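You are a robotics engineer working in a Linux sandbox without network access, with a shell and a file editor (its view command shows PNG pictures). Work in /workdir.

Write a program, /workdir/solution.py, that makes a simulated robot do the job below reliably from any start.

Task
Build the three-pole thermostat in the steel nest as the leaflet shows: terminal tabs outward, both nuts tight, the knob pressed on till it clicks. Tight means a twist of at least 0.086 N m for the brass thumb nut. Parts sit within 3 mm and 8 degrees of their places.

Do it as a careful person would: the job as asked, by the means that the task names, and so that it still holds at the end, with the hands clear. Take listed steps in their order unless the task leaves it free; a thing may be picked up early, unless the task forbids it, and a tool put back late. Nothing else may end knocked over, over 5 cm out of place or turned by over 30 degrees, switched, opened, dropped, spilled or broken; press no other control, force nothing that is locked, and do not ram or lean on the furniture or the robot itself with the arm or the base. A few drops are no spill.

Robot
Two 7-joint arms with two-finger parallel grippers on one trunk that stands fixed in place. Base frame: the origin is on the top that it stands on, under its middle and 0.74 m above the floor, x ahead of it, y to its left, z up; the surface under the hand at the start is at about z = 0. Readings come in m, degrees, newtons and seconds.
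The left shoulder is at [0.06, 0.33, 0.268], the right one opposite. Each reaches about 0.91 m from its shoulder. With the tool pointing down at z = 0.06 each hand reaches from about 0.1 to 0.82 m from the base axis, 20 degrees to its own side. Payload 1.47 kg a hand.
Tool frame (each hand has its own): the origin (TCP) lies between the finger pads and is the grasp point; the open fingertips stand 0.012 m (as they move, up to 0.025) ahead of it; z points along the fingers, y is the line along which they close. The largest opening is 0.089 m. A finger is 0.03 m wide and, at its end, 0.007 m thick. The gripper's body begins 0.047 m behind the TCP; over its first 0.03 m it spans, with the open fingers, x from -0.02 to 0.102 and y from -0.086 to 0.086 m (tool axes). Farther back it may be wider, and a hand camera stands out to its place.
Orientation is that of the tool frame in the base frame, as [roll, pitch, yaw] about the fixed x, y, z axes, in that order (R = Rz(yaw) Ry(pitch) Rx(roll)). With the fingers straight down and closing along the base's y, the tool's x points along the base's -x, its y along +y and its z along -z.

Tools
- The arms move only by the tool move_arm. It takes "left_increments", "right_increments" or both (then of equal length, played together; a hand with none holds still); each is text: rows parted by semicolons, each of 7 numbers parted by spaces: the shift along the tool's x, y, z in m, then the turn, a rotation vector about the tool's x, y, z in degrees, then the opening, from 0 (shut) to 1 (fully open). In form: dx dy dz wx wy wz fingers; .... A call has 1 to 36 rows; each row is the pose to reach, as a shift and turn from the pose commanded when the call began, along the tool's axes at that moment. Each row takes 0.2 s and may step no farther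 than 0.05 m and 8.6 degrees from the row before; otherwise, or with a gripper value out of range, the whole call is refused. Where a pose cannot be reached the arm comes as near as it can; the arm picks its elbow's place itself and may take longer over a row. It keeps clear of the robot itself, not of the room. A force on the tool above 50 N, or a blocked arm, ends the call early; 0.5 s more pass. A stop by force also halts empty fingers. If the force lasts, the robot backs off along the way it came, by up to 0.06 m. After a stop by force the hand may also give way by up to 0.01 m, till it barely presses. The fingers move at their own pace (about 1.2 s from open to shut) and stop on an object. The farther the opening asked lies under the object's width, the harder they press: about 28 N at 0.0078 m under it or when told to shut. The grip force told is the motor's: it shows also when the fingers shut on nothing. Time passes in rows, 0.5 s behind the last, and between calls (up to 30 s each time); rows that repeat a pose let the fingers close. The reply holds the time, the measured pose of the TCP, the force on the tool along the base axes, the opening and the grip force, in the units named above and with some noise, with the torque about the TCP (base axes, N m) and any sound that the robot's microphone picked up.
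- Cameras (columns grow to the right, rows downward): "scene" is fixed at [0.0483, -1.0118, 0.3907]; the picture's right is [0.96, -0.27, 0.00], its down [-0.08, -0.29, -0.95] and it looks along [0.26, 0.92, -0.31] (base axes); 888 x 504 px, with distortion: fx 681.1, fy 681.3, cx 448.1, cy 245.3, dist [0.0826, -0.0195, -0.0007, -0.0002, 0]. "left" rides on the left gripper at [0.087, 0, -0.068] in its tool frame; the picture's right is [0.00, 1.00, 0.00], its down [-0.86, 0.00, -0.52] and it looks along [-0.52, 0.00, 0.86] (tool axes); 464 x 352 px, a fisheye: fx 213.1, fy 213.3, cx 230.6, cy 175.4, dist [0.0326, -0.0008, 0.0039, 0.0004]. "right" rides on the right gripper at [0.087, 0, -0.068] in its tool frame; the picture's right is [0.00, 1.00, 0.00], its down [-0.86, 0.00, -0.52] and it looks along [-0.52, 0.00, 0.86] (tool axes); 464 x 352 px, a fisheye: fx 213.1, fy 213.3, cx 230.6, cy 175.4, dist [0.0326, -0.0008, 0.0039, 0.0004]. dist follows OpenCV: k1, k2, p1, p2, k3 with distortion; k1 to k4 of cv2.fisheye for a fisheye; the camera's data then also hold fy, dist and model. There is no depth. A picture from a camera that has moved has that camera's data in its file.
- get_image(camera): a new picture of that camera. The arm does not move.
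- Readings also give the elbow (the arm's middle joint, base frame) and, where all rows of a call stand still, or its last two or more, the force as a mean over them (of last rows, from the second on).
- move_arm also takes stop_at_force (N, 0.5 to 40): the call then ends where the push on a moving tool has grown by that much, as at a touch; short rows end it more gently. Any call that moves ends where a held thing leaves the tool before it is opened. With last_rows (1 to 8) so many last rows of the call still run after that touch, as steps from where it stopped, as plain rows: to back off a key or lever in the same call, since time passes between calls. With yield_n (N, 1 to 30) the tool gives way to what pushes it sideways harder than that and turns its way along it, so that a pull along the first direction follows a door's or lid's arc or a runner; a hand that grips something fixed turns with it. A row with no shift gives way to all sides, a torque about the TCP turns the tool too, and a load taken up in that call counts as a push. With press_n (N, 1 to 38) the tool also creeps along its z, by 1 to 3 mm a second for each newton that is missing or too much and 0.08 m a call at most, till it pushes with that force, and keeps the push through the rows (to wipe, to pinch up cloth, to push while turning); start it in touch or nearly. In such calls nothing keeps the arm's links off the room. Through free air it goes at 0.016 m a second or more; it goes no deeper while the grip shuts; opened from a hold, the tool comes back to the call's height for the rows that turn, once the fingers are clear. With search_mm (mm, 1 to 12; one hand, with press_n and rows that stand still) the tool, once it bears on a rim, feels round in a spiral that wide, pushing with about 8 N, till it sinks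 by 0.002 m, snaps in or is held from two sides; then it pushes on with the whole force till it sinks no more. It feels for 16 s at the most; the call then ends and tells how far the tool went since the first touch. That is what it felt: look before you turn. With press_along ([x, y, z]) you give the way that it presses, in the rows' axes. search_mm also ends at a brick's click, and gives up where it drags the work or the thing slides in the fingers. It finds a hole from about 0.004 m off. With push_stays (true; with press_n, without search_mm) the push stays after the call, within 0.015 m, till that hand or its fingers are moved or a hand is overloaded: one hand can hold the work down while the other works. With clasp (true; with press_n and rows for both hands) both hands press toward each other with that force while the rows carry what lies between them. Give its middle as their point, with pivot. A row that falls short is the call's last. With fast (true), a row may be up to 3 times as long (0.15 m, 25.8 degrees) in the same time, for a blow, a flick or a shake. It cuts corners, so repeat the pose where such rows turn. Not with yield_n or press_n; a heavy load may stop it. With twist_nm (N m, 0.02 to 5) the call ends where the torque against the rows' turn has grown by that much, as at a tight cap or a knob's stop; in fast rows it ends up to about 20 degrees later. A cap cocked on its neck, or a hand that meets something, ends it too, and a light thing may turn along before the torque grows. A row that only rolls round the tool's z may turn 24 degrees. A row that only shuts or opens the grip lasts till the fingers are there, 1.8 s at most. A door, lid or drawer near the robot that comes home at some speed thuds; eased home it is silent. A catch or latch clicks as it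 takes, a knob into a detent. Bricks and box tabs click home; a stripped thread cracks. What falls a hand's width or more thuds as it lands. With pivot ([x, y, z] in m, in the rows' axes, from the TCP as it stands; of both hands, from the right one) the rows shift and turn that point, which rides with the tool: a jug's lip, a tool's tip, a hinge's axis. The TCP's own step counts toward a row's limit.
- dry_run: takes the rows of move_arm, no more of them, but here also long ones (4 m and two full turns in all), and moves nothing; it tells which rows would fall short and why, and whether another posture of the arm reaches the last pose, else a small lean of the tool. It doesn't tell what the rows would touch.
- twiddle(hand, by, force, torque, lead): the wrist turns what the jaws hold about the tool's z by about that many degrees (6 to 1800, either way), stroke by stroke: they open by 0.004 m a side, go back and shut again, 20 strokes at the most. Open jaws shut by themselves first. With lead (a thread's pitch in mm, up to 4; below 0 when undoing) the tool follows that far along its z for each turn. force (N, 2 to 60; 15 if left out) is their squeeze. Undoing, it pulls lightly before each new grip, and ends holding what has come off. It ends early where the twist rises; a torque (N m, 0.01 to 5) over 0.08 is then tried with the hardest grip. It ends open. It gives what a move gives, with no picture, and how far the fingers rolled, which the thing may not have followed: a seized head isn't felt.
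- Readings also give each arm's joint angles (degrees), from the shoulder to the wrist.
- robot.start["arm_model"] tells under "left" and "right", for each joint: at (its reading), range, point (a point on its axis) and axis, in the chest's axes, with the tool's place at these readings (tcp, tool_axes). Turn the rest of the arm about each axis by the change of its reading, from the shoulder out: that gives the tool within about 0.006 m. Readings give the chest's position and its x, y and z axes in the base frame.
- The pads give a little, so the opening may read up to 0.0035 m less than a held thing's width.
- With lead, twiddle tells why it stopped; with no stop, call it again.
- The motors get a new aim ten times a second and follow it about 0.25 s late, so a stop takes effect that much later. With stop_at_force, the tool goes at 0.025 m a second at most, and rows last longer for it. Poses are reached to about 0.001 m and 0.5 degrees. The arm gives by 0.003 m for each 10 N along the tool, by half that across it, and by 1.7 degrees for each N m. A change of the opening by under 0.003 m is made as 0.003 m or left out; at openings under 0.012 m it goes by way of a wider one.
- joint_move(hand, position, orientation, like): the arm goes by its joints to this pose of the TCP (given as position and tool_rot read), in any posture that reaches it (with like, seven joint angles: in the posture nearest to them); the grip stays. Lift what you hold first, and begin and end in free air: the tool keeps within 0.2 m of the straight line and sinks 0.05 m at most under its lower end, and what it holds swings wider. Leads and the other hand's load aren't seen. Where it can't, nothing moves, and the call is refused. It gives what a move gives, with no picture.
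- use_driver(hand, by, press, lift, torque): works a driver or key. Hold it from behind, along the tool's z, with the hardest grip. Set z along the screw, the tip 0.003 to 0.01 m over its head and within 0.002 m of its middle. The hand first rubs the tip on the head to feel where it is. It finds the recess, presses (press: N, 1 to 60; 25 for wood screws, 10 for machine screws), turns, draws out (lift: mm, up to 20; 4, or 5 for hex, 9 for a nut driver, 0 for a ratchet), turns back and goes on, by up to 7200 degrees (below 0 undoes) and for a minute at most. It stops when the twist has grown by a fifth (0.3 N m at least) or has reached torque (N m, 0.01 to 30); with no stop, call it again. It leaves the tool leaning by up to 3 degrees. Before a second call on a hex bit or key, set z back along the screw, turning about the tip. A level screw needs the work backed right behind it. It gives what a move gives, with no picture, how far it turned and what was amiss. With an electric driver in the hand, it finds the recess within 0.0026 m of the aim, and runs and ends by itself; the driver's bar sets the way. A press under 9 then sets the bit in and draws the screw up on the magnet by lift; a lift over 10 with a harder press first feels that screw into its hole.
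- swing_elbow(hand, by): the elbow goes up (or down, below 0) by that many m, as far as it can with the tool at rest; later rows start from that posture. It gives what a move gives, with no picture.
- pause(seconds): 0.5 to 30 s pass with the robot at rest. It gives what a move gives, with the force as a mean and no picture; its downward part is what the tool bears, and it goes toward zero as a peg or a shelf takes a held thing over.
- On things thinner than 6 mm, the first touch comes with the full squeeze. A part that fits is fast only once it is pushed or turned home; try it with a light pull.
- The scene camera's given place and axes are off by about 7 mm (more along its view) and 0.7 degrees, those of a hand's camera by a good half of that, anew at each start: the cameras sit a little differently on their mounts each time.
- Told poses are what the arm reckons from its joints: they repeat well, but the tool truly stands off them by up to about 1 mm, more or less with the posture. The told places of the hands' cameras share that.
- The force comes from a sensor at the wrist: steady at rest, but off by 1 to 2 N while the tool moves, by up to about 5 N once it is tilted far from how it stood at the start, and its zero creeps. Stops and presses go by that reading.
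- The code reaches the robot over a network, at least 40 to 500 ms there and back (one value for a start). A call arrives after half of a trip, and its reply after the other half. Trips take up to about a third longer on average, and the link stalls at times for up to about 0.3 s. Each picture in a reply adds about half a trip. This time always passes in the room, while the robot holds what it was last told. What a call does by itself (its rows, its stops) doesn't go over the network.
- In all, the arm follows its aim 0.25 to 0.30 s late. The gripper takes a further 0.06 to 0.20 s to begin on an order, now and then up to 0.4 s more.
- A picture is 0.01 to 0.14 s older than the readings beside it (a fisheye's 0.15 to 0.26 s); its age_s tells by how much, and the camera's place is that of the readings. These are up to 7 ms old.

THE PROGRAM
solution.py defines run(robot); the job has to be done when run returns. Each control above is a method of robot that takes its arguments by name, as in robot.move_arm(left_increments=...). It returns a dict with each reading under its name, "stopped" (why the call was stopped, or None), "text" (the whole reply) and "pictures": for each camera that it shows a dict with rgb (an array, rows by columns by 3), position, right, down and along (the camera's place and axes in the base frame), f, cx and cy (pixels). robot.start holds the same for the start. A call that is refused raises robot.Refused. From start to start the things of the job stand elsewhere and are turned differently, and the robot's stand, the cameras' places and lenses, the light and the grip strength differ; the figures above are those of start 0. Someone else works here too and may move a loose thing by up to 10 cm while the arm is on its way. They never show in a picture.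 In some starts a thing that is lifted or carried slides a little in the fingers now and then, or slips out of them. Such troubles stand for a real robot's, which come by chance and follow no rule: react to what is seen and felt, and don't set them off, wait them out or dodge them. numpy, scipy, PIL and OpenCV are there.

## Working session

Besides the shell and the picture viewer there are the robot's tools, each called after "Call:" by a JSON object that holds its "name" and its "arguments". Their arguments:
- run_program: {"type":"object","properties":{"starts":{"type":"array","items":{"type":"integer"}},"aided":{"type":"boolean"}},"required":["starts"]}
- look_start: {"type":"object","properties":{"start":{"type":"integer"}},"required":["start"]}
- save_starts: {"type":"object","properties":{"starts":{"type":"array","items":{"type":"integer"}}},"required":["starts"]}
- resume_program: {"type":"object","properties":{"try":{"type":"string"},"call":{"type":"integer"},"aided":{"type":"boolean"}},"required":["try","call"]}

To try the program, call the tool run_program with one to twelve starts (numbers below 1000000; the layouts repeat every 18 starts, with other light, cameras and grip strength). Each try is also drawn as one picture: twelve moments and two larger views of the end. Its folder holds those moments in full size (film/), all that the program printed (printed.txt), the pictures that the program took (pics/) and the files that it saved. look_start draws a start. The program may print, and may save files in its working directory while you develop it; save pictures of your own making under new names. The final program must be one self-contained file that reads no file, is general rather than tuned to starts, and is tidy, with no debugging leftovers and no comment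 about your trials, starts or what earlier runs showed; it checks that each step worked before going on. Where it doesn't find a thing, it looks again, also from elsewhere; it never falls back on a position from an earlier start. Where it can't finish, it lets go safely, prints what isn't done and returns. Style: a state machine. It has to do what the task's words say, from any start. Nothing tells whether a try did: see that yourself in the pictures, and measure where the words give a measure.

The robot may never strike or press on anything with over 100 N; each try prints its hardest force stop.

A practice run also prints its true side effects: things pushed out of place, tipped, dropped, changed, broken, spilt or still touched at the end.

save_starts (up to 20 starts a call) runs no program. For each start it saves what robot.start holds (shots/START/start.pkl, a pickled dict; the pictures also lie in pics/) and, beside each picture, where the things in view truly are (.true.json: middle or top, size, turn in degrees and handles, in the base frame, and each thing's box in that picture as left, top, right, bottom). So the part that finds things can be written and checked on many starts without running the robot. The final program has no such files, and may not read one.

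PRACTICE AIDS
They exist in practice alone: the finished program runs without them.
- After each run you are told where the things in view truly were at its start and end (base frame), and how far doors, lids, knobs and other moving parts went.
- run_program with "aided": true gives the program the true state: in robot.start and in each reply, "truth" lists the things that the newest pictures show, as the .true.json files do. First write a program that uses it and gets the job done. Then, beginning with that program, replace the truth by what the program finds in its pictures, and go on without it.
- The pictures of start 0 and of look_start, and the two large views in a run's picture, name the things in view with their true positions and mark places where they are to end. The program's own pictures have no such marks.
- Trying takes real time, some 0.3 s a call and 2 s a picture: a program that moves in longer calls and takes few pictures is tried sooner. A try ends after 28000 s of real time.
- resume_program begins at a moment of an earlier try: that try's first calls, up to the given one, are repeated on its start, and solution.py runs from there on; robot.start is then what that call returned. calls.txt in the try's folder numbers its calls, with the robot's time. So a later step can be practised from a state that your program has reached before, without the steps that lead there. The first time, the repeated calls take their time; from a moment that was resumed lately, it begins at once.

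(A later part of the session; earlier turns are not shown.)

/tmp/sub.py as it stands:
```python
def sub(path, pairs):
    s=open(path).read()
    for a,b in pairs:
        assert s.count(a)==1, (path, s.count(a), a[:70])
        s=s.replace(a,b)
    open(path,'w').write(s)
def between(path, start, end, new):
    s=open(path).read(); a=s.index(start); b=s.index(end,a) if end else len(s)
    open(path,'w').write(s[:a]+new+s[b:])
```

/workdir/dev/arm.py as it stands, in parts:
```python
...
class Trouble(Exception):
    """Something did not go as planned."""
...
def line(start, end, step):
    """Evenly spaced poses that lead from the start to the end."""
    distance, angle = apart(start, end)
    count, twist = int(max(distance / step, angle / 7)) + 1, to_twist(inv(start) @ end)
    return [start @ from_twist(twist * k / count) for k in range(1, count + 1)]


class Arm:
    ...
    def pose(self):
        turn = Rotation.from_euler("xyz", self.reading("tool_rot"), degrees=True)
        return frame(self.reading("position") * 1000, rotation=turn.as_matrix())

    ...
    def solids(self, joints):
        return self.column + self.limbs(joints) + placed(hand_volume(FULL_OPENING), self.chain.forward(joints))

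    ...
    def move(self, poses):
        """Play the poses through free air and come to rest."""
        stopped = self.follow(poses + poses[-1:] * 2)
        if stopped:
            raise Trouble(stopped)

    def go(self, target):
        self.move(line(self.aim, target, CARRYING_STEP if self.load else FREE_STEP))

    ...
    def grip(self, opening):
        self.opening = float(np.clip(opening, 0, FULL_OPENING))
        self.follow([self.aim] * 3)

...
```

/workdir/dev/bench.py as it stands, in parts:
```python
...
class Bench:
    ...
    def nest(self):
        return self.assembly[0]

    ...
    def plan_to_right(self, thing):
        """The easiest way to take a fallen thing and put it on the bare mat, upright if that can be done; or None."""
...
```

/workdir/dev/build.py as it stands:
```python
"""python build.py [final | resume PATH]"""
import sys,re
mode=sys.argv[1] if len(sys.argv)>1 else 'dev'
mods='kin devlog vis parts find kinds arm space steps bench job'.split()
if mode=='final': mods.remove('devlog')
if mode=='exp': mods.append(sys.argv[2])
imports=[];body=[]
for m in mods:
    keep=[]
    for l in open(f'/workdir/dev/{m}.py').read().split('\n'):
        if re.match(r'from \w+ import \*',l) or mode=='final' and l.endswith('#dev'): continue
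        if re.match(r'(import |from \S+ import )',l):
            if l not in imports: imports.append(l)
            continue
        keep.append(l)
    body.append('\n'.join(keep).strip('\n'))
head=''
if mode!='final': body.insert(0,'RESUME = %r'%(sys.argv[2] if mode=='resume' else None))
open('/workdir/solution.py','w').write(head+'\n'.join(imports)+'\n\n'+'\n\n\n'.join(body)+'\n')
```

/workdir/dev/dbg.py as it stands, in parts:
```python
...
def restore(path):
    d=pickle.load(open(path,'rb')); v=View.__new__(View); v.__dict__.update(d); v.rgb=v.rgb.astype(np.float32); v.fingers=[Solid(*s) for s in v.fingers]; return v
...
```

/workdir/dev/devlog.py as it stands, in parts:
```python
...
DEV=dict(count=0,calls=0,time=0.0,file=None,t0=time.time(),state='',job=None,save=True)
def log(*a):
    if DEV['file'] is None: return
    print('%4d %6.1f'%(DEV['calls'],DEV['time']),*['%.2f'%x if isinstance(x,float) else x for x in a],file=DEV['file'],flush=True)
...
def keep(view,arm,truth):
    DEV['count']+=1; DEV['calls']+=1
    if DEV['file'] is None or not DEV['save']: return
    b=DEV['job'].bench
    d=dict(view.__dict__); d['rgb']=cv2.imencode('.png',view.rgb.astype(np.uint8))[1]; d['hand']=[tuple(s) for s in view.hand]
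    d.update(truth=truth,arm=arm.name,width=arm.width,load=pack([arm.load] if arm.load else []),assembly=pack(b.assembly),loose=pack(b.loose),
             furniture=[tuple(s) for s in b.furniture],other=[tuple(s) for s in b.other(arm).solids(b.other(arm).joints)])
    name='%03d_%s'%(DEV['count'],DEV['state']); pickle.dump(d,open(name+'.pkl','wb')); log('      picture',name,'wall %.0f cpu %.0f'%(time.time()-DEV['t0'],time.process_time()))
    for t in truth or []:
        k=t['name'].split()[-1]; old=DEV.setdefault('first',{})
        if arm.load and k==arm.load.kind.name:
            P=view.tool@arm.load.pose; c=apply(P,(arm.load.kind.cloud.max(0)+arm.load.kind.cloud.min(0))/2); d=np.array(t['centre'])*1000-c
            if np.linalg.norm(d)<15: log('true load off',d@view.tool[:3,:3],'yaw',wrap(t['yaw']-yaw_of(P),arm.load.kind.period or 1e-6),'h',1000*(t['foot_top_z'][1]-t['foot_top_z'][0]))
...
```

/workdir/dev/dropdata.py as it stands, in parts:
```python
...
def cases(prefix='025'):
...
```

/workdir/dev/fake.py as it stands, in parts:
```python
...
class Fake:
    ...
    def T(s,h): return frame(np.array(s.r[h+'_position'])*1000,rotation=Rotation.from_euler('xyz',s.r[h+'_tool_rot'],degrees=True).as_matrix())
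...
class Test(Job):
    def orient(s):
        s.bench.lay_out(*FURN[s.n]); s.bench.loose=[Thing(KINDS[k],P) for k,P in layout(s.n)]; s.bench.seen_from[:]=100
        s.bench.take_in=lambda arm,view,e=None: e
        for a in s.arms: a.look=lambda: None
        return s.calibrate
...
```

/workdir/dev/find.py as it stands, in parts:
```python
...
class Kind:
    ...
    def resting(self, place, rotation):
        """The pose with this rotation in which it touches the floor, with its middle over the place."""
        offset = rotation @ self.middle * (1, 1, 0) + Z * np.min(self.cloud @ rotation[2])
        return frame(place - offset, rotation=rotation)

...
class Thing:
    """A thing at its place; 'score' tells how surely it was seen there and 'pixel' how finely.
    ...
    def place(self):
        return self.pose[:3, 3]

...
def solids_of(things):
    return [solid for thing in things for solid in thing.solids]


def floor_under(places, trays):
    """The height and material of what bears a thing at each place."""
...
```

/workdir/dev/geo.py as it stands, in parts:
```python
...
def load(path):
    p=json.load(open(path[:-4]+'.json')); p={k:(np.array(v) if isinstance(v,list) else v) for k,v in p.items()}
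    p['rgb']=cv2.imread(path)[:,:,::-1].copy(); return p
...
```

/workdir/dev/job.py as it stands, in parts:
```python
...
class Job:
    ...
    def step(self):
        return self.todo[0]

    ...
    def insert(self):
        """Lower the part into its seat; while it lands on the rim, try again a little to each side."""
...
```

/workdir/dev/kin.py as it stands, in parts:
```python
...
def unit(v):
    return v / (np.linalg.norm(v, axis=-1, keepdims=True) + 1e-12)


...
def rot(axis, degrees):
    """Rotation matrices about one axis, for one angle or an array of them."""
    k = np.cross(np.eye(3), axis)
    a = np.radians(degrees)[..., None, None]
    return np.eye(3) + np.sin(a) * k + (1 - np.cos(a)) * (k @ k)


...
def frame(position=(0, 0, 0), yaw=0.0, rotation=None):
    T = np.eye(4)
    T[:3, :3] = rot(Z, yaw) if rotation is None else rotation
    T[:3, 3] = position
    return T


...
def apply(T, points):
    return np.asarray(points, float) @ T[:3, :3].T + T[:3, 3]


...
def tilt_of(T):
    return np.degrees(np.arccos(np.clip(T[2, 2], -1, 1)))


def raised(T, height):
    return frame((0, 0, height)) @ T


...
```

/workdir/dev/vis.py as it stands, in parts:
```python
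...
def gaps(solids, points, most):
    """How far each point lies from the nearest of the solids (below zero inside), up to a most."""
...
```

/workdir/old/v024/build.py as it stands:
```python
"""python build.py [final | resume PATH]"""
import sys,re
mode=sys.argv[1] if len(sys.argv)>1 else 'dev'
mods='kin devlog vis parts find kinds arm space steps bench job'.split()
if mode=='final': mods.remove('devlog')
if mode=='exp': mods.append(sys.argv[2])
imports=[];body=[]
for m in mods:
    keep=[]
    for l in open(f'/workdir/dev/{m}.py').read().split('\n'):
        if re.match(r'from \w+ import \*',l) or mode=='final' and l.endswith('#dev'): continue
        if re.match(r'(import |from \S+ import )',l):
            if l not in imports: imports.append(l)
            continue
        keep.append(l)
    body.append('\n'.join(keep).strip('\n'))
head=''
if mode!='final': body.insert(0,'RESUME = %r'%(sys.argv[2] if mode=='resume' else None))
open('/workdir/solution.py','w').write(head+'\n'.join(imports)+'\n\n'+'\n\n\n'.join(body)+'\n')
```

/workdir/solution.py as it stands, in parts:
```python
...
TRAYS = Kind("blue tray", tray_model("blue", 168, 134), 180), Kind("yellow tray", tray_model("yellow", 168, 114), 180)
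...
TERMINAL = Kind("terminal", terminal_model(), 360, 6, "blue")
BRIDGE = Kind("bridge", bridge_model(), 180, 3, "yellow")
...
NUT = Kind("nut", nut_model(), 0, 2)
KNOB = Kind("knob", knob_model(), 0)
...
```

```bash
cd /workdir/dev; cat > tright.py <<'EOF'
from fake import *
from multiprocessing import Pool
def work(a):
    n,seed=a; rng=np.random.default_rng(seed)
    DEV['save']=False; r=Fake(n); r.swings=0; r.width=0; j=Test(r); j.n=n; j.notes=[]; DEV['job']=j; j.orient(); b=j.bench
    out=[]
    for kind in (TERMINAL,BRIDGE,NUT,KNOB):
        homes=[t for t in b.loose if t.kind is kind]; old=homes[0]; b.loose.remove(old)
        for rest in kind.rests[1:]:
            if kind in(TERMINAL,BRIDGE,NUT) and rest[2,2]<-0.99: continue
            for _ in range(200):
                u=rng.uniform(0,1); p=(old.place*u+b.nest.place*(1-u)+rng.normal(0,35,3))*(1,1,0); p[2]=floor_under(p[None],b.trays)[0][0]
                th=Thing(kind,kind.resting(p,rot(Z,rng.uniform(0,360))@rest),fallen=True)
                if gaps([s for s in solids_of(b.loose)+b.fixed_solids],th.cloud+0.5*Z,5).min()>0: break
            b.loose.append(th); t0=time.time(); first=th; steps=[]
            for k in range(4):
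                plan=b.plan_to_right(th)
                if not plan: steps.append('NONE'); break
                lean=lambda T: np.degrees(np.arctan2(T[2,0],-T[2,2]))
                steps.append('%s%.0f w%.0f %.0f>%.0f t%.0f'%(plan.arm.name[0],plan.cost,plan.grip.width,lean(th.pose@plan.hold),lean(plan.goal@plan.hold),tilt_of(plan.goal)))
                b.loose.remove(th); th=Thing(kind,plan.goal,fallen=True); b.loose.append(th)
                if tilt_of(plan.goal)<=kind.steady_tilt: break
                i=np.argmax([(plan.goal[2,:3]@q[2]) if kind.period==360 else -abs(tilt_of(plan.goal)-np.degrees(np.arccos(q[2,2])))-(0 if not kind.period else 40*abs(abs(plan.goal[2,0])-abs(q[2,0]))) for q in kind.rests])
                up=kind.rests[i][2].copy()
                if not kind.period: up=np.r_[unit(plan.goal[2,:2])*np.hypot(*up[:2]),up[2]]
                elif kind.period==180 and up[:2]@plan.goal[2,:2]<0: up[:2]*=-1
                R=Rotation.align_vectors([Z],[plan.goal[:3,:3]@up])[0].as_matrix()@plan.goal[:3,:3]
                th.pose=kind.resting(apply(plan.goal,kind.middle)*(1,1,0),R)
                if tilt_of(th.pose)<1: break
            b.loose.remove(th)
            room=gaps([s for t in b.loose+b.assembly for s in (t.solids[1:] if t.kind in TRAYS else t.solids)],first.cloud,60).min()
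            out.append('%2d %s t%.0f %s at %s z%.0f room %.0f: %s %.0fs'%(n,kind.name[:4],tilt_of(first.pose),rest[2,:2].round(1),first.place[:2].round(),p[2],room,' | '.join(steps),time.time()-t0))
        b.loose.append(old)
    return out
if __name__=='__main__':
    with Pool(2) as p:
        for o in p.imap(work,[(int(n),int(n)) for n in sys.argv[1:]]): print('\n'.join(o),flush=True)
EOF
export OMP_NUM_THREADS=1 OPENBLAS_NUM_THREADS=1; time timeout 570 python tright.py 0 1 2 3 4 5
```

```text
 0 term t35 [0.  0.6] at [259.  93.] z0 room 11: l52 w9 0>35 t0 2s
 0 term t90 [1. 0.] at [234. -50.] z0 room 17: l295 w18 10>10 t90 | l115 w9 -0>75 t15 2s
 0 term t90 [ 0. -1.] at [ 262. -102.] z0 room 22: l80 w9 -10>75 t5 2s
 0 term t90 [-1. -0.] at [235. -10.] z0 room 6: NONE 1s
 0 term t138 [0.  0.7] at [262. -89.] z0 room 10: l178 w9 30>-30 t78 | l30 w9 -0>-35 t0 5s
 0 brid t49 [0.  0.8] at [457. 115.] z0 room 57: l30 w12 -0>50 t1 1s
 0 brid t90 [1. 0.] at [333.  10.] z0 room 42: l73 w14 50>-40 t0 2s
 0 brid t147 [0.  0.5] at [311.  -6.] z0 room 60: l161 w12 50>-35 t62 | r40 w12 0>50 t1 6s
 0 nut t90 [0. 1.] at [ 385. -170.] z0 room 4: l309 w10 0>-0 t90 | l97 w15 -10>60 t20 3s
 0 knob t107 [0. 1.] at [ 406. -175.] z0 room 12: r130 w40 70>-10 t27 2s
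 0 knob t180 [0. 0.] at [ 429. -231.] z0 room 37: r201 w40 -20>55 t105 | r103 w40 -30>55 t22 6s
 1 term t35 [0.  0.6] at [282.  88.] z0 room 33: r33 w9 0>-35 t0 3s
 1 term t90 [1. 0.] at [251.  86.] z0 room 29: r108 w9 70>-20 t0 1s
 1 term t90 [ 0. -1.] at [234. 107.] z0 room 2: NONE 1s
 1 term t90 [-1. -0.] at [259.  53.] z0 room 27: l126 w9 0>75 t15 1s
 1 term t138 [0.  0.7] at [216. 186.] z0 room 11: l175 w9 -20>55 t63 | l32 w9 0>35 t0 4s
 1 brid t49 [0.  0.8] at [366.  98.] z0 room 13: l51 w12 -0>50 t1 3s
 1 brid t90 [1. 0.] at [443.   9.] z0 room 34: r83 w14 -30>60 t0 2s
 1 brid t147 [0.  0.5] at [329.  65.] z0 room 29: r157 w12 -20>55 t72 | r42 w12 0>50 t1 5s
 1 nut t90 [0. 1.] at [ 292. -120.] z0 room 4: l302 w10 0>0 t90 | l104 w15 -0>65 t25 3s
 1 knob t107 [0. 1.] at [271. -89.] z0 room 3: r115 w40 -30>60 t17 2s
 1 knob t180 [0. 0.] at [ 398. -151.] z0 room 28: r191 w40 -10>55 t115 | l109 w40 40>-35 t32 7s
 2 term t35 [0.  0.6] at [322. -77.] z0 room 3: r60 w9 0>35 t0 2s
 2 term t90 [1. 0.] at [266.  34.] z0 room 9: l296 w18 0>-0 t90 | r119 w9 0>75 t15 2s
 2 term t90 [ 0. -1.] at [294. -20.] z0 room 5: l105 w9 -10>75 t5 1s
 2 term t90 [-1. -0.] at [307.  -8.] z0 room 13: r138 w9 50>-25 t15 1s
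 2 term t138 [0.  0.7] at [308. -11.] z0 room 19: r166 w9 -30>50 t58 | l36 w9 0>35 t0 5s
 2 brid t49 [0.  0.8] at [544.  76.] z0 room 6: r51 w12 -0>50 t1 2s
 2 brid t90 [1. 0.] at [399.  42.] z0 room 44: r70 w14 50>-40 t0 2s
 2 brid t147 [0.  0.5] at [394.  63.] z0 room 51: r158 w12 -30>55 t62 | l39 w12 20>-30 t1 4s
 2 nut t90 [0. 1.] at [513. -97.] z0 room 60: l110 w15 10>70 t30 1s
 2 knob t107 [0. 1.] at [ 319. -223.] z0 room 18: r102 w40 -30>55 t22 2s
 2 knob t180 [0. 0.] at [ 348. -420.] z0 room 60: r198 w40 -30>55 t95 | r115 w40 -10>65 t32 4s
 3 term t35 [0.  0.6] at [484.  -9.] z0 room 9: r42 w9 0>35 t0 3s
 3 term t90 [1. 0.] at [639.  35.] z0 room 13: l125 w9 -0>75 t15 1s
 3 term t90 [ 0. -1.] at [615.   5.] z0 room 2: r296 w9 0>0 t90 | r82 w9 -10>70 t10 4s
 3 term t90 [-1. -0.] at [565. -77.] z0 room 27: l198 w9 10>70 t30 1s
 3 term t138 [0.  0.7] at [576.  75.] z0 room 11: l174 w9 20>-40 t78 | l28 w9 0>35 t0 4s
 3 brid t49 [0.  0.8] at [ 493. -101.] z0 room 38: l46 w12 0>50 t1 2s
 3 brid t90 [1. 0.] at [437. -92.] z0 room 16: r67 w14 50>-40 t0 2s
 3 brid t147 [0.  0.5] at [408. -94.] z0 room 11: l171 w12 -10>55 t82 | l44 w12 0>50 t1 6s
 3 nut t90 [0. 1.] at [249.  57.] z0 room 25: l111 w15 0>65 t25 2s
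 3 knob t107 [0. 1.] at [289.  96.] z0 room 29: r101 w40 -30>55 t22 1s
 3 knob t180 [0. 0.] at [291.  66.] z0 room 24: l197 w40 0>65 t115 | l96 w40 -30>55 t22 7s
 4 term t35 [0.  0.6] at [323. 117.] z0 room 50: r38 w9 0>35 t0 2s
 4 term t90 [1. 0.] at [340. -98.] z0 room 36: r117 w9 0>75 t15 2s
 4 term t90 [ 0. -1.] at [384.  71.] z0 room 7: l282 w18 -10>-10 t90 | l85 w9 -10>75 t5 3s
 4 term t90 [-1. -0.] at [298. -65.] z0 room 37: r127 w9 0>75 t15 1s
 4 term t138 [0.  0.7] at [316.   4.] z0 room 8: l204 w9 50>-25 t63 | r34 w9 0>35 t0 3s
 4 brid t49 [0.  0.8] at [436. -58.] z0 room 18: l50 w12 10>-40 t1 2s
 4 brid t90 [1. 0.] at [453. -72.] z0 room 16: r72 w14 50>-40 t0 2s
 4 brid t147 [0.  0.5] at [ 439. -184.] z0 room 5: r167 w12 -30>55 t62 | r46 w12 0>50 t1 7s
 4 nut t90 [0. 1.] at [ 484. -274.] z0 room 21: r98 w15 -10>60 t20 2s
 4 knob t107 [0. 1.] at [ 486. -139.] z0 room 3: NONE 1s
 4 knob t180 [0. 0.] at [ 447. -244.] z0 room 5: r204 w40 -10>55 t115 | r105 w40 -30>55 t22 7s
 5 term t35 [0.  0.6] at [264. -70.] z0 room 11: r45 w9 0>-35 t0 3s
 5 term t90 [1. 0.] at [390. -39.] z0 room 29: l142 w9 0>75 t15 1s
 5 term t90 [ 0. -1.] at [ 296. -103.] z0 room 9: r97 w9 70>-20 t0 1s
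 5 term t90 [-1. -0.] at [397. -45.] z0 room 24: l187 w9 40>-30 t20 1s
 5 term t138 [0.  0.7] at [239. -77.] z0 room 23: l158 w9 -20>55 t63 | r39 w9 0>35 t0 4s
 5 brid t49 [0.  0.8] at [311. 110.] z0 room 32: l46 w12 -0>50 t1 2s
 5 brid t90 [1. 0.] at [393.   9.] z0 room 26: l74 w14 50>-40 t0 2s
 5 brid t147 [0.  0.5] at [419.   9.] z0 room 5: r168 w12 60>-35 t52 | l45 w12 0>50 t1 8s
 5 nut t90 [0. 1.] at [649. -99.] z0 room 31: r101 w15 0>65 t25 1s
 5 knob t107 [0. 1.] at [ 743. -109.] z0 room 29: r97 w40 -30>55 t22 1s
 5 knob t180 [0. 0.] at [ 663. -107.] z0 room 48: r194 w40 -20>55 t105 | r95 w40 -30>55 t22 5s
real	1m37.716s
user	3m8.869s
sys	0m0.913s
```

```bash
cd /workdir/dev; cat > xrec.py <<'EOF'
from job import *
DROPS = {"terminal 1": 1, "terminal 4": 1, "bridge 1": 1, "bridge 3": 1, "nut 1": 1, "nut 2": 1, "knob": 1}
class Dropper(Job):
    def carry(self):
        arm, bench, rng = self.arm, self.bench, self.rng
        if DROPS.get(self.step.name) and arm.load.kind is self.step.kind and not self.plan.thing.fallen:
            DROPS[self.step.name] -= 1
            arm.go(raised(arm.aim, rng.uniform(100, 136) - arm.aim[2, 3]))
            way = (bench.nest.place - arm.aim[:3, 3]) * (1, 1, 0); far = np.linalg.norm(way); way = rot(Z, rng.uniform(-40, 40)) @ way / far
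            arm.go(frame(way * rng.uniform(0, np.clip(far - 130, 1, 130))) @ arm.aim)
            arm.opening = arm.width + rng.choice([4, 12])
            log("DROPPING", self.step.name, arm.aim[:3, 3])
            arm.move(line(arm.aim, frame(way * 30) @ arm.aim @ frame(yaw=rng.uniform(-15, 15)), 16))
            arm.grip(0)
            raise Trouble("let go on purpose")
        return super().carry()
def run(robot):
    DEV["file"] = open("log.txt", "w")
    job = Dropper(robot); DEV["job"] = job
    job.rng = np.random.default_rng(int(robot.start["right_joint angles"][0] * 10) % 1000)
    job.run(job.orient)
EOF
PYTHONPATH=/tmp python - <<'EOF'
from sub import *
sub('devlog.py',[("""    for t in truth or []:
""","""    odd=[(t['name'].split()[-1][:4],np.round(np.array(t['centre'])*1000).astype(int).tolist(),t['tilt']) for t in truth or [] if t.get('tilt',0)>4 and t['name'].split()[-1] not in('leaflet',)]
    if odd and odd!=DEV.get('odd'): log('true tilted',odd)
    DEV['odd']=odd or DEV.get('odd')
    for t in truth or []:
""")])
EOF
python - <<'EOF'
import sys; sys.path.insert(0,'/workdir/dev')
from dropdata import *
c=cases()[0]; v=restore(c['fell']); print([(t['name'],t.get('tilt')) for t in v.truth])
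EOF
python build.py exp xrec
```

```text
[('ceramic switch body', 0), ('brass terminal', 0), ('brass terminal', 90), ('brass terminal', 0), ('brass terminal', 0), ('brass terminal', 0), ('brass terminal', 0), ('contact bridge', 0), ('contact bridge', 0), ('contact bridge', 0), ('pusher yoke', 0), ('sensor capsule', 0), ('spindle bracket', 0), ('brass thumb nut', 0), ('brass thumb nut', 0), ('dial knob', 0)]
```

Call:
{"name": "run_program", "arguments": {"starts": [0,1,2,4], "aided": true}}

```text
start 0: the program ran to its end; ended at 2604 s after 691 calls; force stops 0; side effects: pressed on tp bench with the arm or base; picture: runs/026_start0/film.png
truly, at the start (base frame, m): ceramic switch body middle [0.222, 0.233, 0.036], turned -124.0 degrees; brass terminal middle [0.195, 0.076, 0.013], turned -107.0 degrees; brass terminal middle [0.185, 0.032, 0.013], turned -102.0 degrees; brass terminal middle [0.176, -0.011, 0.013], turned -97.0 degrees; brass terminal middle [0.24, 0.065, 0.013], turned -107.0 degrees; brass terminal middle [0.23, 0.022, 0.013], turned -102.0 degrees; brass terminal middle [0.221, -0.021, 0.013], turned -97.0 degrees; contact bridge middle [0.404, 0.064, 0.02], turned -59.0 degrees; contact bridge middle [0.425, 0.025, 0.02], turned -63.0 degrees; contact bridge middle [0.445, -0.013, 0.02], turned -67.0 degrees; pusher yoke middle [0.222, -0.238, 0.005], turned 136.0 degrees; sensor capsule middle [0.492, -0.486, 0.008], turned -2.0 degrees; spindle bracket middle [0.331, -0.487, 0.016], turned -163.0 degrees; brass thumb nut middle [0.334, -0.254, 0.005], turned 84.0 degrees; brass thumb nut middle [0.395, -0.363, 0.005], turned 162.0 degrees; dial knob middle [0.413, -0.23, 0.01], turned 33.0 degrees
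truly, at the end (base frame, m): ceramic switch body middle [0.329, -0.15, 0.048], turned 90.0 degrees; brass terminal middle [0.305, -0.169, 0.029], turned -90.0 degrees; brass terminal middle [0.306, -0.131, 0.029], turned -90.0 degrees; brass terminal middle [0.353, -0.15, 0.029], turned 90.0 degrees; brass terminal middle [0.353, -0.169, 0.029], turned 90.0 degrees; brass terminal middle [0.305, -0.15, 0.029], turned -90.0 degrees; contact bridge middle [0.329, -0.169, 0.036], turned -90.0 degrees; contact bridge middle [0.329, -0.15, 0.036], turned -90.0 degrees; contact bridge middle [0.491, -0.193, 0.016], turned -121.0 degrees; pusher yoke middle [0.222, -0.238, 0.005], turned 136.0 degrees; sensor capsule middle [0.492, -0.486, 0.008], turned -2.0 degrees; spindle bracket middle [0.331, -0.487, 0.016], turned -163.0 degrees; brass thumb nut middle [0.334, -0.254, 0.005], turned 84.0 degrees; brass thumb nut middle [0.395, -0.363, 0.005], turned 162.0 degrees; dial knob middle [0.413, -0.23, 0.01], turned 33.0 degrees
carry: let go on purpose
grasp: the fingers did not get hold of the terminal
carry: let go on purpose
grasp: the fingers did not get hold of the terminal
set_down: the place for the terminal is not free
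set_down: the place for the terminal is not free
set_down: the place for the terminal is not free
set_down: the place for the terminal is not free
carry: let go on purpose
carry: let go on purpose
Not done: bridge 3, yoke, capsule, bracket, nut 1, nut 2, knob

start 1: the program ran to its end; ended at 3404 s after 936 calls; force stops 0; side effects: none; picture: runs/026_start1/film.png
truly, at the start (base frame, m): ceramic switch body middle [0.42, 0.32, 0.036], turned 54.0 degrees; brass terminal middle [0.183, 0.194, 0.013], turned -78.0 degrees; brass terminal middle [0.195, 0.151, 0.013], turned -73.0 degrees; brass terminal middle [0.207, 0.108, 0.013], turned -68.0 degrees; brass terminal middle [0.227, 0.206, 0.013], turned -78.0 degrees; brass terminal middle [0.239, 0.163, 0.013], turned -73.0 degrees; brass terminal middle [0.251, 0.121, 0.013], turned -68.0 degrees; contact bridge middle [0.384, 0.157, 0.02], turned -75.0 degrees; contact bridge middle [0.394, 0.114, 0.02], turned -79.0 degrees; contact bridge middle [0.403, 0.071, 0.02], turned -83.0 degrees; pusher yoke middle [0.387, -0.336, 0.005], turned -133.0 degrees; sensor capsule middle [0.159, -0.082, 0.008], turned -39.0 degrees; spindle bracket middle [0.38, -0.23, 0.016], turned 155.0 degrees; brass thumb nut middle [0.264, -0.116, 0.005], turned 66.0 degrees; brass thumb nut middle [0.182, -0.259, 0.005], turned 15.0 degrees; dial knob middle [0.353, -0.135, 0.01], turned -6.0 degrees
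truly, at the end (base frame, m): ceramic switch body middle [0.33, -0.05, 0.048], turned 90.0 degrees; brass terminal middle [0.306, -0.069, 0.029], turned -90.0 degrees; brass terminal middle [0.305, -0.031, 0.029], turned -90.0 degrees; brass terminal middle [0.306, -0.05, 0.029], turned -90.0 degrees; brass terminal middle [0.353, -0.031, 0.029], turned 90.0 degrees; contact bridge middle [0.33, -0.069, 0.035], turned -89.0 degrees; contact bridge middle [0.329, -0.05, 0.036], turned -90.0 degrees; contact bridge middle [0.329, -0.031, 0.035], turned 91.0 degrees; pusher yoke middle [0.329, -0.051, 0.055], turned -89.0 degrees; sensor capsule middle [0.332, -0.051, 0.064], turned -89.0 degrees; spindle bracket middle [0.33, -0.05, 0.084], turned 90.0 degrees; brass thumb nut middle [0.282, -0.174, 0.007], turned -113.0 degrees; brass thumb nut middle [0.33, -0.085, 0.081], turned 165.0 degrees; dial knob middle [0.353, -0.135, 0.01], turned -6.0 degrees
carry: let go on purpose
carry: let go on purpose
carry: let go on purpose
inspect: the right hand does not get there
inspect: the right hand does not get there
approach: the right hand does not get there
carry: let go on purpose
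carry: stopped in row 5 (left hand): the held thing left the tool; the commanded pose is now the measured one
carry: let go on purpose
Not done: nut 2, knob

start 2: the program ran to its end; ended at 1396 s after 247 calls; force stops 0; side effects: none; picture: runs/026_start2/film.png
truly, at the start (base frame, m): ceramic switch body middle [0.266, 0.337, 0.036], turned 144.0 degrees; brass terminal middle [0.225, 0.053, 0.013], turned -89.0 degrees; brass terminal middle [0.229, 0.008, 0.013], turned -84.0 degrees; brass terminal middle [0.234, -0.036, 0.013], turned -79.0 degrees; brass terminal middle [0.271, 0.057, 0.013], turned -89.0 degrees; brass terminal middle [0.275, 0.013, 0.013], turned -84.0 degrees; brass terminal middle [0.279, -0.032, 0.013], turned -79.0 degrees; contact bridge middle [0.481, 0.132, 0.02], turned -74.0 degrees; contact bridge middle [0.491, 0.09, 0.02], turned -78.0 degrees; contact bridge middle [0.501, 0.047, 0.02], turned -82.0 degrees; pusher yoke middle [0.286, -0.297, 0.005], turned -143.0 degrees; sensor capsule middle [0.227, -0.144, 0.008], turned -88.0 degrees; spindle bracket middle [0.487, -0.315, 0.016], turned -40.0 degrees; brass thumb nut middle [0.436, -0.108, 0.005], turned 42.0 degrees; brass thumb nut middle [0.336, -0.18, 0.005], turned -59.0 degrees; dial knob middle [0.346, -0.414, 0.01], turned -52.0 degrees
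truly, at the end (base frame, m): ceramic switch body middle [0.38, -0.1, 0.048], turned 90.0 degrees; brass terminal middle [0.225, 0.053, 0.013], turned -89.0 degrees; brass terminal middle [0.271, 0.057, 0.013], turned -89.0 degrees; brass terminal middle [0.469, -0.257, 0.005], turned -173.0 degrees; brass terminal middle [0.279, -0.032, 0.013], turned -79.0 degrees; contact bridge middle [0.481, 0.132, 0.02], turned -74.0 degrees; contact bridge middle [0.491, 0.09, 0.02], turned -78.0 degrees; contact bridge middle [0.501, 0.047, 0.02], turned -82.0 degrees; pusher yoke middle [0.286, -0.297, 0.005], turned -143.0 degrees; sensor capsule middle [0.227, -0.144, 0.008], turned -88.0 degrees; spindle bracket middle [0.487, -0.315, 0.016], turned -40.0 degrees; brass thumb nut middle [0.436, -0.108, 0.005], turned 42.0 degrees; brass thumb nut middle [0.336, -0.18, 0.005], turned -59.0 degrees; dial knob middle [0.346, -0.414, 0.01], turned -52.0 degrees
carry: let go on purpose
set_down: the place for the terminal is not free
set_down: the place for the terminal is not free
set_down: the place for the terminal is not free
set_down: the place for the terminal is not free
search: no free way for the left hand
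Not done: terminal 1, terminal 2, terminal 3, terminal 4, terminal 5, terminal 6, bridge 1, bridge 2, bridge 3, yoke, capsule, bracket, nut 1, nut 2, knob

start 4: the program ran to its end; ended at 1266 s after 198 calls; force stops 0; side effects: none; picture: runs/026_start4/film.png
truly, at the start (base frame, m): ceramic switch body middle [0.5, 0.165, 0.036], turned -30.0 degrees; brass terminal middle [0.318, 0.08, 0.013], turned -110.0 degrees; brass terminal middle [0.305, 0.037, 0.013], turned -105.0 degrees; brass terminal middle [0.293, -0.005, 0.013], turned -100.0 degrees; brass terminal middle [0.362, 0.067, 0.013], turned -110.0 degrees; brass terminal middle [0.35, 0.025, 0.013], turned -105.0 degrees; brass terminal middle [0.337, -0.018, 0.013], turned -100.0 degrees; contact bridge middle [0.484, -0.022, 0.02], turned -80.0 degrees; contact bridge middle [0.489, -0.066, 0.02], turned -84.0 degrees; contact bridge middle [0.494, -0.11, 0.02], turned -88.0 degrees; pusher yoke middle [0.466, -0.432, 0.005], turned -156.0 degrees; sensor capsule middle [0.405, -0.316, 0.008], turned 103.0 degrees; spindle bracket middle [0.233, -0.218, 0.016], turned 103.0 degrees; brass thumb nut middle [0.656, -0.473, 0.005], turned 172.0 degrees; brass thumb nut middle [0.218, -0.341, 0.005], turned -149.0 degrees; dial knob middle [0.517, -0.241, 0.01], turned -172.0 degrees
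truly, at the end (base frame, m): ceramic switch body middle [0.38, -0.2, 0.048], turned -90.0 degrees; brass terminal middle [0.318, 0.08, 0.013], turned -110.0 degrees; brass terminal middle [0.305, 0.037, 0.013], turned -105.0 degrees; brass terminal middle [0.176, -0.078, 0.009], turned -104.0 degrees; brass terminal middle [0.362, 0.067, 0.013], turned -110.0 degrees; brass terminal middle [0.35, 0.025, 0.013], turned -105.0 degrees; brass terminal middle [0.337, -0.018, 0.013], turned -100.0 degrees; contact bridge middle [0.484, -0.022, 0.02], turned -80.0 degrees; contact bridge middle [0.489, -0.066, 0.02], turned -84.0 degrees; contact bridge middle [0.494, -0.11, 0.02], turned -88.0 degrees; pusher yoke middle [0.466, -0.432, 0.005], turned -156.0 degrees; sensor capsule middle [0.405, -0.316, 0.008], turned 103.0 degrees; spindle bracket middle [0.233, -0.218, 0.016], turned 103.0 degrees; brass thumb nut middle [0.656, -0.473, 0.005], turned 172.0 degrees; brass thumb nut middle [0.218, -0.341, 0.005], turned -149.0 degrees; dial knob middle [0.517, -0.241, 0.01], turned -172.0 degrees
carry: let go on purpose
Not done: terminal 1, terminal 2, terminal 3, terminal 4, terminal 5, terminal 6, bridge 1, bridge 2, bridge 3, yoke, capsule, bracket, nut 1, nut 2, knob
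```

```bash
cd /workdir/dev; grep -n "DROPPING" ../runs/026_start4/log.txt; sed -n '/DROPPING/,$p' ../runs/026_start4/log.txt | grep -v "route\|== choose" | cut -c1-200 | head -120
```

```text
75:  58  139.3 DROPPING terminal 1 [308.5  -62.62 123.05]
  58  139.3 DROPPING terminal 1 [308.5  -62.62 123.05]
  59  140.9       ~ move_arm {} z 123.0 F [0.5, 0.1, 0.1] w 13.9 ['heard: thud']
  60  142.7 TROUBLE let go on purpose
  60  142.7 == recover terminal 1
  64  148.3       picture 013_recover wall 162 cpu 20
  64  148.3 true tilted [('term', [284, -70, 7], 35)]
  64  148.3 yoke(466,-433,24|0.92) caps(408,-316,102|0.83) nut(219,-341,-0|0.96) blue(327,31,74|0.92) term(322,78,-113|0.96) term(355,24,-104|0.95) term(367,66,-111|0.95) term(310,36,-106|0.89) yell(4
  64  148.3 == inspect terminal 1
  65  154.6       q [ 58.   5.   4. 148.  36.  10. 127.]
  67  156.0       picture 014_inspect wall 170 cpu 23
  69  165.8       q [ 50.  22.   5. 106.  10.  69.  29.]
  71  167.4       picture 015_inspect wall 180 cpu 26
  73  177.0       q [ 52.  14.  20. 120. -28.  58. -51.]
  75  178.6       picture 016_inspect wall 191 cpu 28
  75  178.6 studied nut(288,-73,-0|0.68) 3 ('term(293,-73,-105|0.87)', 37.0, array([287.21, -71.56,   9.63]))
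  75  178.6 yoke(466,-433,24|0.92) caps(408,-316,102|0.83) nut(219,-341,-0|0.96) term(322,78,-113|0.96) term(367,66,-111|0.95) yell(493,-66,96|0.76) brac(233,-218,103|1.00) brid(490,-66,96|0.96) brid(
  75  178.6 == inspect terminal 1
  77  188.9       q [ 54.  34.  14.  90. -30.  66. -59.]
  78  188.9       picture 017_inspect wall 205 cpu 34
  79  197.8       q [49. 48.  3. 63.  8. 86. 29.]
  80  197.8       picture 018_inspect wall 215 cpu 37
  81  206.5       q [ 70.  17. -16. 121.  30.  27. 130.]
  82  206.5       picture 019_inspect wall 223 cpu 41
  82  206.5 studied term(387,-155,0|0.00) 3 ('term(399,-170,166|0.45)', 61.0, array([ 391.18, -168.08,   46.78]))
  82  206.5 yoke(466,-433,24|0.92) nut(219,-341,-0|0.96) term(322,78,-113|0.96) term(367,66,-111|0.95) blue(327,32,74|0.77) term(310,36,-106|0.91) term(354,24,-106|0.80) term(343,-19,-98|0.90) term*(2
  82  206.5 == inspect terminal 1
  83  217.7       q [ 67.  -2. -18. 156.  34.   6. 136.]
  84  217.7       picture 020_inspect wall 240 cpu 49
  85  225.8       q [ 52.  20. -15. 118.  20.  60.  25.]
  86  225.8       picture 021_inspect wall 249 cpu 52
  87  234.2       q [ 57.  14.  -1. 128. -23.  50. -47.]
  88  234.2       picture 022_inspect wall 259 cpu 55
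  88  234.2 studied term(354,24,-106|0.80) 3 ('term(355,24,-105|0.86)', 4.0, array([354.6 ,  23.13,  12.27]))
  88  234.2 yoke(466,-433,24|0.92) nut(219,-341,-0|0.96) term(310,36,-106|0.91) term*(293,-73,-105|0.87) knob(514,-241,-0|0.73) brid(494,-111,92|0.95) caps(407,-317,103|0.77) term(365,-330,0|0.00) nut
  88  234.2 == approach terminal 1
  88  234.2 plan left term*(293,-73,-105|0.87) (9.4, 0, 0.0, 0.0) 18.40 cost 48.18 None [ 180.97  -79.03    0.31    3.03   -0.61 -105.4 ]
  90  269.8       q [  50.   12.   12.  131.   -4.   38. -130.]
  91  269.8       picture 023_approach wall 644 cpu 360
  91  269.8 lies [ 0.65  0.66  0.   -0.   -0.    0.33] 1.00 64
  91  269.8 == grasp terminal 1
  94  275.4       ~ move_arm {'stop_at_force': 9} z 28.3 F [0.4, 0.1, 0.4] w 18.7 []
  95  277.4 width 9.90 tool off [-0.31 -0.54 -0.13  0.1   0.1  -0.22]
  95  277.4 == carry terminal 1
  97  282.9       q [  45.   18.   17.  113.   21.   75. -142.]
  98  284.9 == set_down terminal 1
  99  287.3       ~ move_arm {'stop_at_force': 6} z 44.4 F [0.4, 0.3, 0.4] w 9.9 []
 100  290.8       ~ move_arm {'stop_at_force': 5} z 29.1 F [0.4, 0.3, 0.7] w 9.9 ["stopped in row 14 (left hand): the force on the tool changed by as much as was asked; the commanded pose now lies on 
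 101  292.4 yoke(466,-433,24|0.92) nut(219,-341,-0|0.96) term(310,36,-106|0.91) knob(514,-241,-0|0.73) brid(494,-111,92|0.95) caps(407,-317,103|0.77) term(365,-330,0|0.00) nut(413,-199,0|0.00) yell(49
 101  292.4 == inspect terminal 1
 103  299.4       q [ 70.  10.  14. 132. -30.  48. -54.]
 105  300.8       picture 024_inspect wall 668 cpu 361
 107  309.7       q [ 65.  22.   3. 115.  10.  61.  22.]
 109  311.1       picture 025_inspect wall 677 cpu 363
 111  320.0       q [ 71.  -0.   4. 153.  46.  12. 111.]
 111  320.0 posture off by [ 94.  -9. -89.  -3.  32.   4. -24.] (0.3242190664366578, 0.2828426406755586)
 113  321.4       picture 026_inspect wall 687 cpu 365
 113  321.4 studied term(181,-79,0|0.00) 3 ('term(181,-80,-104|0.87)', 2.0, array([181.18, -79.28,   8.28]))
 113  321.4 yoke(466,-433,24|0.92) nut(219,-341,-0|0.96) term(310,36,-106|0.91) knob(514,-241,-0|0.73) brid(494,-111,92|0.95) caps(407,-317,103|0.77) term(365,-330,0|0.00) nut(413,-199,0|0.00) yell(49
 113  321.4 == search terminal 1
 113  321.4 search [ 340.69 -118.79    8.  ] 160 True
 115  356.2       q [ 69.  15. -12. 109.   4.  57. 122.]
 116  356.2       picture 027_search wall 1152 cpu 728
 116  356.2 yoke(466,-433,24|0.92) term(310,36,-106|0.91) brid(494,-111,92|0.95) caps(407,-317,103|0.77) term(365,-330,0|0.00) nut(413,-199,0|0.00) term(539,-84,0|0.00) term(535,-49,0|0.00) term(322,7
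 116  356.2 == search terminal 1
 116  356.2 search [ 420.69 -118.58    8.  ] 160 True
 118  388.6       picture 028_search wall 1694 cpu 1122
 118  388.6 yoke(466,-433,24|0.92) term(310,36,-106|0.91) brid(494,-111,92|0.95) caps(407,-317,103|0.77) term(365,-330,0|0.00) nut(413,-199,0|0.00) term(539,-84,0|0.00) term(535,-49,0|0.00) term(322,7
 118  388.6 == search terminal 1
 118  388.6 search [ 261. -239.    8.] 160 True
 120  421.5       picture 029_search wall 2585 cpu 1569
 120  421.5 term(310,36,-106|0.91) brid(494,-111,92|0.95) nut(413,-199,0|0.00) term(539,-84,0|0.00) term(535,-49,0|0.00) term(322,79,-110|0.88) term(368,65,-101|0.91) term(470,-2,0|0.00) blue(327,34,7
 120  421.5 == search terminal 1
 120  421.5 search [ 341.11 -278.79    8.  ] 160 True
 121  453.9       q [ 69.  45.  -6.  61.   5.  74. 121.]
 122  453.9       picture 030_search wall 3337 cpu 2007
 122  453.9 term(310,36,-106|0.91) brid(494,-111,92|0.95) nut(413,-199,0|0.00) term(539,-84,0|0.00) term(535,-49,0|0.00) term(322,79,-110|0.88) term(368,65,-101|0.91) term(470,-2,0|0.00) blue(327,34,7
 122  453.9 == search terminal 1
 122  453.9 search [460.27  41.52   8.  ] 160 True
 123  488.0       q [ 52.   8. -17. 117.   3.  55.  98.]
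 124  488.0       picture 031_search wall 4096 cpu 2398
 124  488.0 term(310,36,-106|0.91) brid(494,-111,92|0.95) nut(413,-199,0|0.00) term(539,-84,0|0.00) term(535,-49,0|0.00) term(322,79,-110|0.88) term(368,65,-101|0.91) term(470,-2,0|0.00) blue(327,34,7
 124  488.0 == search terminal 1
 124  488.0 search [ 421.11 -278.58    8.  ] 250 True
 125  523.6       q [ 13. -50. -39. 136. -28.  87.  38.]
 126  525.2 posture off by [ 60. -16. -38.  -3. -30.  12.  35.] (0.30552821626283827, 0.4253701567603529)
 128  531.2 posture off by [-42.  -6.  36.  -0.  17.   3. -15.] (0.8337626077505046, 0.19999999999998755)
 130  533.1       picture 032_search wall 4888 cpu 2791
 130  533.1 term(310,36,-106|0.91) brid(494,-111,92|0.95) nut(413,-199,0|0.00) term(539,-84,0|0.00) term(535,-49,0|0.00) term(322,79,-110|0.88) term(368,65,-101|0.91) term(470,-2,0|0.00) blue(327,34,7
 130  533.1 == search terminal 1
 130  533.1 search [580.58 -78.17   8.  ] 250 True
 131  566.4       q [17. 21. 10. 85. -4. 74. 69.]
 132  566.4       picture 033_search wall 5558 cpu 3147
 132  566.4 term(310,36,-106|0.91) brid(494,-111,92|0.95) nut(413,-199,0|0.00) term(539,-84,0|0.00) term(535,-49,0|0.00) term(322,79,-110|0.88) term(368,65,-101|0.91) term(470,-2,0|0.00) blue(327,34,7
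 132  566.4 == search terminal 1
 132  566.4 search [140.06 120.68   8.  ] 250 True
 133  601.5       q [ 47.  -4.  32. 116.   2.  68. 112.]
 133  601.5 posture off by [-35.  -1.  34.   0.   2.  -0.  -2.] (0.9143998449280606, 0.1414213472624449)
 135  603.2       picture 034_search wall 6301 cpu 3521
 135  603.2 term(310,36,-106|0.91) brid(494,-111,92|0.95) nut(413,-199,0|0.00) term(539,-84,0|0.00) term(535,-49,0|0.00) term(322,79,-110|0.88) term(368,65,-101|0.91) term(470,-2,0|0.00) blue(327,34,7
 135  603.2 == search terminal 1
 135  603.2 search [ 580.79 -158.17    8.  ] 250 True
 136  638.6       q [ 33.  15. -17.  94.   5.  72. 102.]
 137  638.6       picture 035_search wall 7016 cpu 3891
 137  638.6 term(310,36,-106|0.91) brid(494,-111,92|0.95) nut(413,-199,0|0.00) term(539,-84,0|0.00) term(322,79,-110|0.88) term(368,65,-101|0.91) term(470,-2,0|0.00) blue(327,34,74|0.87) term(342,-20,
 137  638.6 == search terminal 1
 137  638.6 search [ 141.21 -319.32    8.  ] 250 True
 138  674.1       q [ 38. -42. -22. 143.  -9.  94.  25.]
 140  675.9       picture 036_search wall 7664 cpu 4272
 140  675.9 term(310,36,-106|0.91) brid(494,-111,92|0.95) nut(413,-199,0|0.00) term(539,-84,0|0.00) term(322,79,-110|0.88) term(368,65,-101|0.91) term(470,-2,0|0.00) blue(327,34,74|0.87) term(342,-20,
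 140  675.9 == search terminal 1
 140  675.9 search [ 581.   -238.17    8.  ] 250 True
 141  710.1       q [ 40.  12. -33.  99.   7.  71. -12.]
 141  710.1 posture off by [ 30.   2. -34.  -0.   7.   1.  -5.] (0.35921308664601903, 0.24487766449527373)
 143  711.8       picture 037_search wall 8156 cpu 4618
 143  711.8 term(310,36,-106|0.91) brid(494,-111,92|0.95) nut(413,-199,0|0.00) term(539,-84,0|0.00) term(322,79,-110|0.88) term(368,65,-101|0.91) term(470,-2,0|0.00) blue(327,34,74|0.87) term(342,-20,
 143  711.8 == search terminal 1
 143  711.8 search [-19.41 -79.73   8.  ] 250 True
 144  747.4       q [ 37. -52.  24. 151.  35.  90.  53.]
 145  748.6 posture off by [-34.  -5.  25.  -2.  16.  11. -19.] (0.40343640431632527, 0.14142134726242828)
 147  750.2       picture 038_search wall 8685 cpu 4981
```

```bash
cd /workdir/dev; cat > lr.sh <<'EOF'
#!/bin/bash
# lr.sh RUN_startN FROM TO : recovery log
awk -v a=$2 -v b=$3 '$1>=a && $1<=b' /workdir/runs/$1/log.txt | grep -v "route\|  q \[\|posture off\|== \(choose\|align\|insert\|release\|grasp\|approach\|check\|carry\)\|stop_at_force': [976]}\|press_n\|register\|correction\|true load\| held \|seated\| touch \|shown" | grep -v "^ *[0-9]* *[0-9.]* [a-z]*\*\?(" | sed 's/stopped in row.*//; s/array//' | awk '/picture/{printf "%s(%s) ", substr($4,1,3), $8; next}{print}' | cut -c1-${W:-190}
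EOF
chmod +x lr.sh; ./lr.sh 026_start0 55 330
```

```text
012(18)   55  145.4 == go_on switch body
  55  145.4 plan left term(183,-12,-105|0.92) (10, 10, 0.0, -7.0) 24 cost 68.91 0 [ 348.93 -131.11   20.      0.      0.     90.  ]
013(19)   62  162.6 width 10.00 tool off [ 0.07  0.03 -0.29 -0.1   0.2   0.13]
  64  167.4 DROPPING terminal 1 [226.37 -59.98 109.02]
  66  171.5 TROUBLE let go on purpose
  66  171.5 == recover terminal 1
014(20)   70  178.1 true tilted [('term', [263, -58, 10], 90)]
  70  178.1 plan left term(225,-23,-96|0.91) (10, 10, 0.0, -7.0) 24 cost 61.64 0 [ 348.93 -131.11   20.      0.      0.     90.  ]
015(23)   76  193.7 width 10.00 tool off [ 0.37 -0.41 -0.19 -0.1  -0.1   0.15]
016(25) 017(26)   92  228.9 == go_on terminal 1
  92  228.9 plan left term(235,21,-97|0.89) (10, 10, 0.0, 7.0) 24 cost 54.76 0 [ 310.74 -131.37   19.9    -0.      0.01  -90.09]
018(27)  101  252.7 width 0.00 tool off [ 0.01 -0.11  0.41  0.   -0.1   0.25]
 101  252.7 TROUBLE the fingers did not get hold of the terminal
 101  252.7 == recover terminal 2
019(29)  105  259.5 plan left term(190,30,-102|0.93) (10, 10, 0.0, 7.0) 24 cost 35.87 0 [ 310.74 -131.37   19.9    -0.      0.01  -90.09]
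020(32)  111  276.2 width 10.00 tool off [ 0.37 -0.07  0.21 -0.1  -0.3  -0.1 ]
021(34) 022(34)  126  306.3 == go_on terminal 2
 126  306.3 plan left term(245,63,-103|0.91) (10, 10, 0.0, 7.0) 24 cost 69.66 0 [ 348.8  -169.59   19.92   -0.01   -0.     89.74]
023(36)  135  330.2 width 10.00 tool off [-0.03 -0.08 -0.09  0.2  -0.1   0.07]
024(38) 025(39)  151  363.1 == go_on terminal 3
 151  363.1 plan left term(170,-17,-103|0.96) (10, 10, 0.0, -7.0) 24 cost 40.44 0 [ 310.88 -169.52   19.86    0.01   -0.01  -90.22]
026(39)  159  381.3 width 10.00 tool off [-0.43  0.17 -0.09  0.    0.1  -0.02]
 161  386.2 DROPPING terminal 4 [226.86 -44.37 103.47]
 163  390.0 TROUBLE let go on purpose
 163  390.0 == recover terminal 4
027(41)  167  396.5 true tilted [('term', [263, -58, 10], 90), ('term', [323, -22, 5], 90)]
 167  396.5 plan left term(200,75,-106|0.93) (10, 10, 0.0, -7.0) 24 cost 62.02 0 [ 310.88 -169.52   19.86    0.01   -0.01  -90.22]
028(44)  173  412.7 width 10.00 tool off [ 0.36 -0.13 -0.09 -0.1  -0.2   0.08]
029(46) 030(46)  188  443.1 == go_on terminal 4
 188  443.1 plan right term(534,-486,4|0.62) (10, 12.5, 0.0, 0.0) 24 cost 76.88 0 [ 349.11 -150.62   19.83   -0.02   -0.01   89.68]
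031(47)  194  462.5 second look term(545,-478,-142|0.32) (0.4, 0.21, 13)
 194  462.5 == inspect terminal 5
032(51) 033(54) 034(56)  210  510.1 studied nut(265,-58,-0|0.65) 3 ('term(255,-54,-112|0.74)', 88.0, ([263.37, -57.54,   4.95]))
 210  510.1 == inspect terminal 5
035(64) 036(68) 037(71)  222  551.0 studied nut(325,-20,-0|0.71) 3 ('term(319,-13,-42|0.82)', 90.0, ([325.74, -19.32,   4.46]))
 222  551.0 plan right term*(255,-54,-112|0.74) (9.4, 0, 0.0, 0.0) 18.40 cost 133.97 None [ 489.39 -193.5     1.17  -13.06    3.53  -21.74]
038(81)  227  573.4 lies [-0.22 -0.03  0.    0.   -0.    0.26] 0.78 36
 231  582.1 width 10.00 tool off [ 0.39  0.22  0.04 -0.    0.3   0.04]
 235  597.5 == set_down terminal 5
 237  603.8       ~ move_arm {'stop_at_force': 5} z 31.0 F [-0.1, -0.4, 2.0] w 10.0 ["
 238  605.6 == inspect terminal 5
039(82)  243  617.9 true tilted [('term', [323, -22, 5], 90)]
040(85) 041(87)  254  650.4 studied term(364,-135,0|0.00) 3 ('term(348,-124,140|0.40)', 85.0, ([ 354.65, -129.42,   22.17]))
 254  650.4 plan right term(490,-193,-29|0.82) (10, 12.5, 0.0, 0.0) 24 cost 56.94 0 [ 349.11 -150.62   19.83   -0.02   -0.01   89.68]
042(95)  262  674.4 width 10.00 tool off [-0.64 -0.03 -0.39 -0.   -0.1  -0.34]
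043(96) 044(96)  278  709.8 == go_on terminal 5
 278  709.8 plan right term*(319,-13,-42|0.82) (9.4, 0, 0.0, 0.0) 18.40 cost 160.11 None [ 450.83 -116.      2.41  -24.     23.61   91.04]
045(99)  282  719.4 lies [ 0.36 -0.1  -0.   -0.   -0.    0.06] 0.87 48
 286  728.0 width 10.00 tool off [-0.33 -0.24 -0.25 -0.2  -0.    0.12]
 290  743.2 == set_down terminal 6
 292  749.5       ~ move_arm {'stop_at_force': 5} z 36.0 F [-0.3, -0.3, 0.1] w 10.0 ["
 293  751.6 == inspect terminal 6
046(100)  298  763.9 true tilted [('term', [456, -104, 5], 90)]
047(103) 048(105)  307  792.5 studied nut(315,-105,0|0.00) 3 ('term(325,-132,78|0.43)', 111.0, ([ 327.75, -123.55,   36.07]))
 307  792.5 == inspect terminal 6
049(112) 050(115) 051(118)  314  822.8 studied term(339,-189,0|0.00) 3 ('term(323,-169,29|0.32)', 3.0, ([ 322.31, -168.8 ,   76.55]))
 314  822.8 plan right term(451,-105,88|0.65) (10, 12.5, 0.0, 0.0) 24 cost 74.29 0 [ 310.77 -150.31   19.88    0.01   -0.01  -89.95]
052(124)  321  844.8 width 0.00 tool off [-0.1   0.13 -0.09 -0.1  -0.1   0.19]
 321  844.8 TROUBLE the fingers did not get hold of the terminal
 321  844.8 == recover terminal 6
053(127)  325  851.9 == inspect terminal 6
054(130) 
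```

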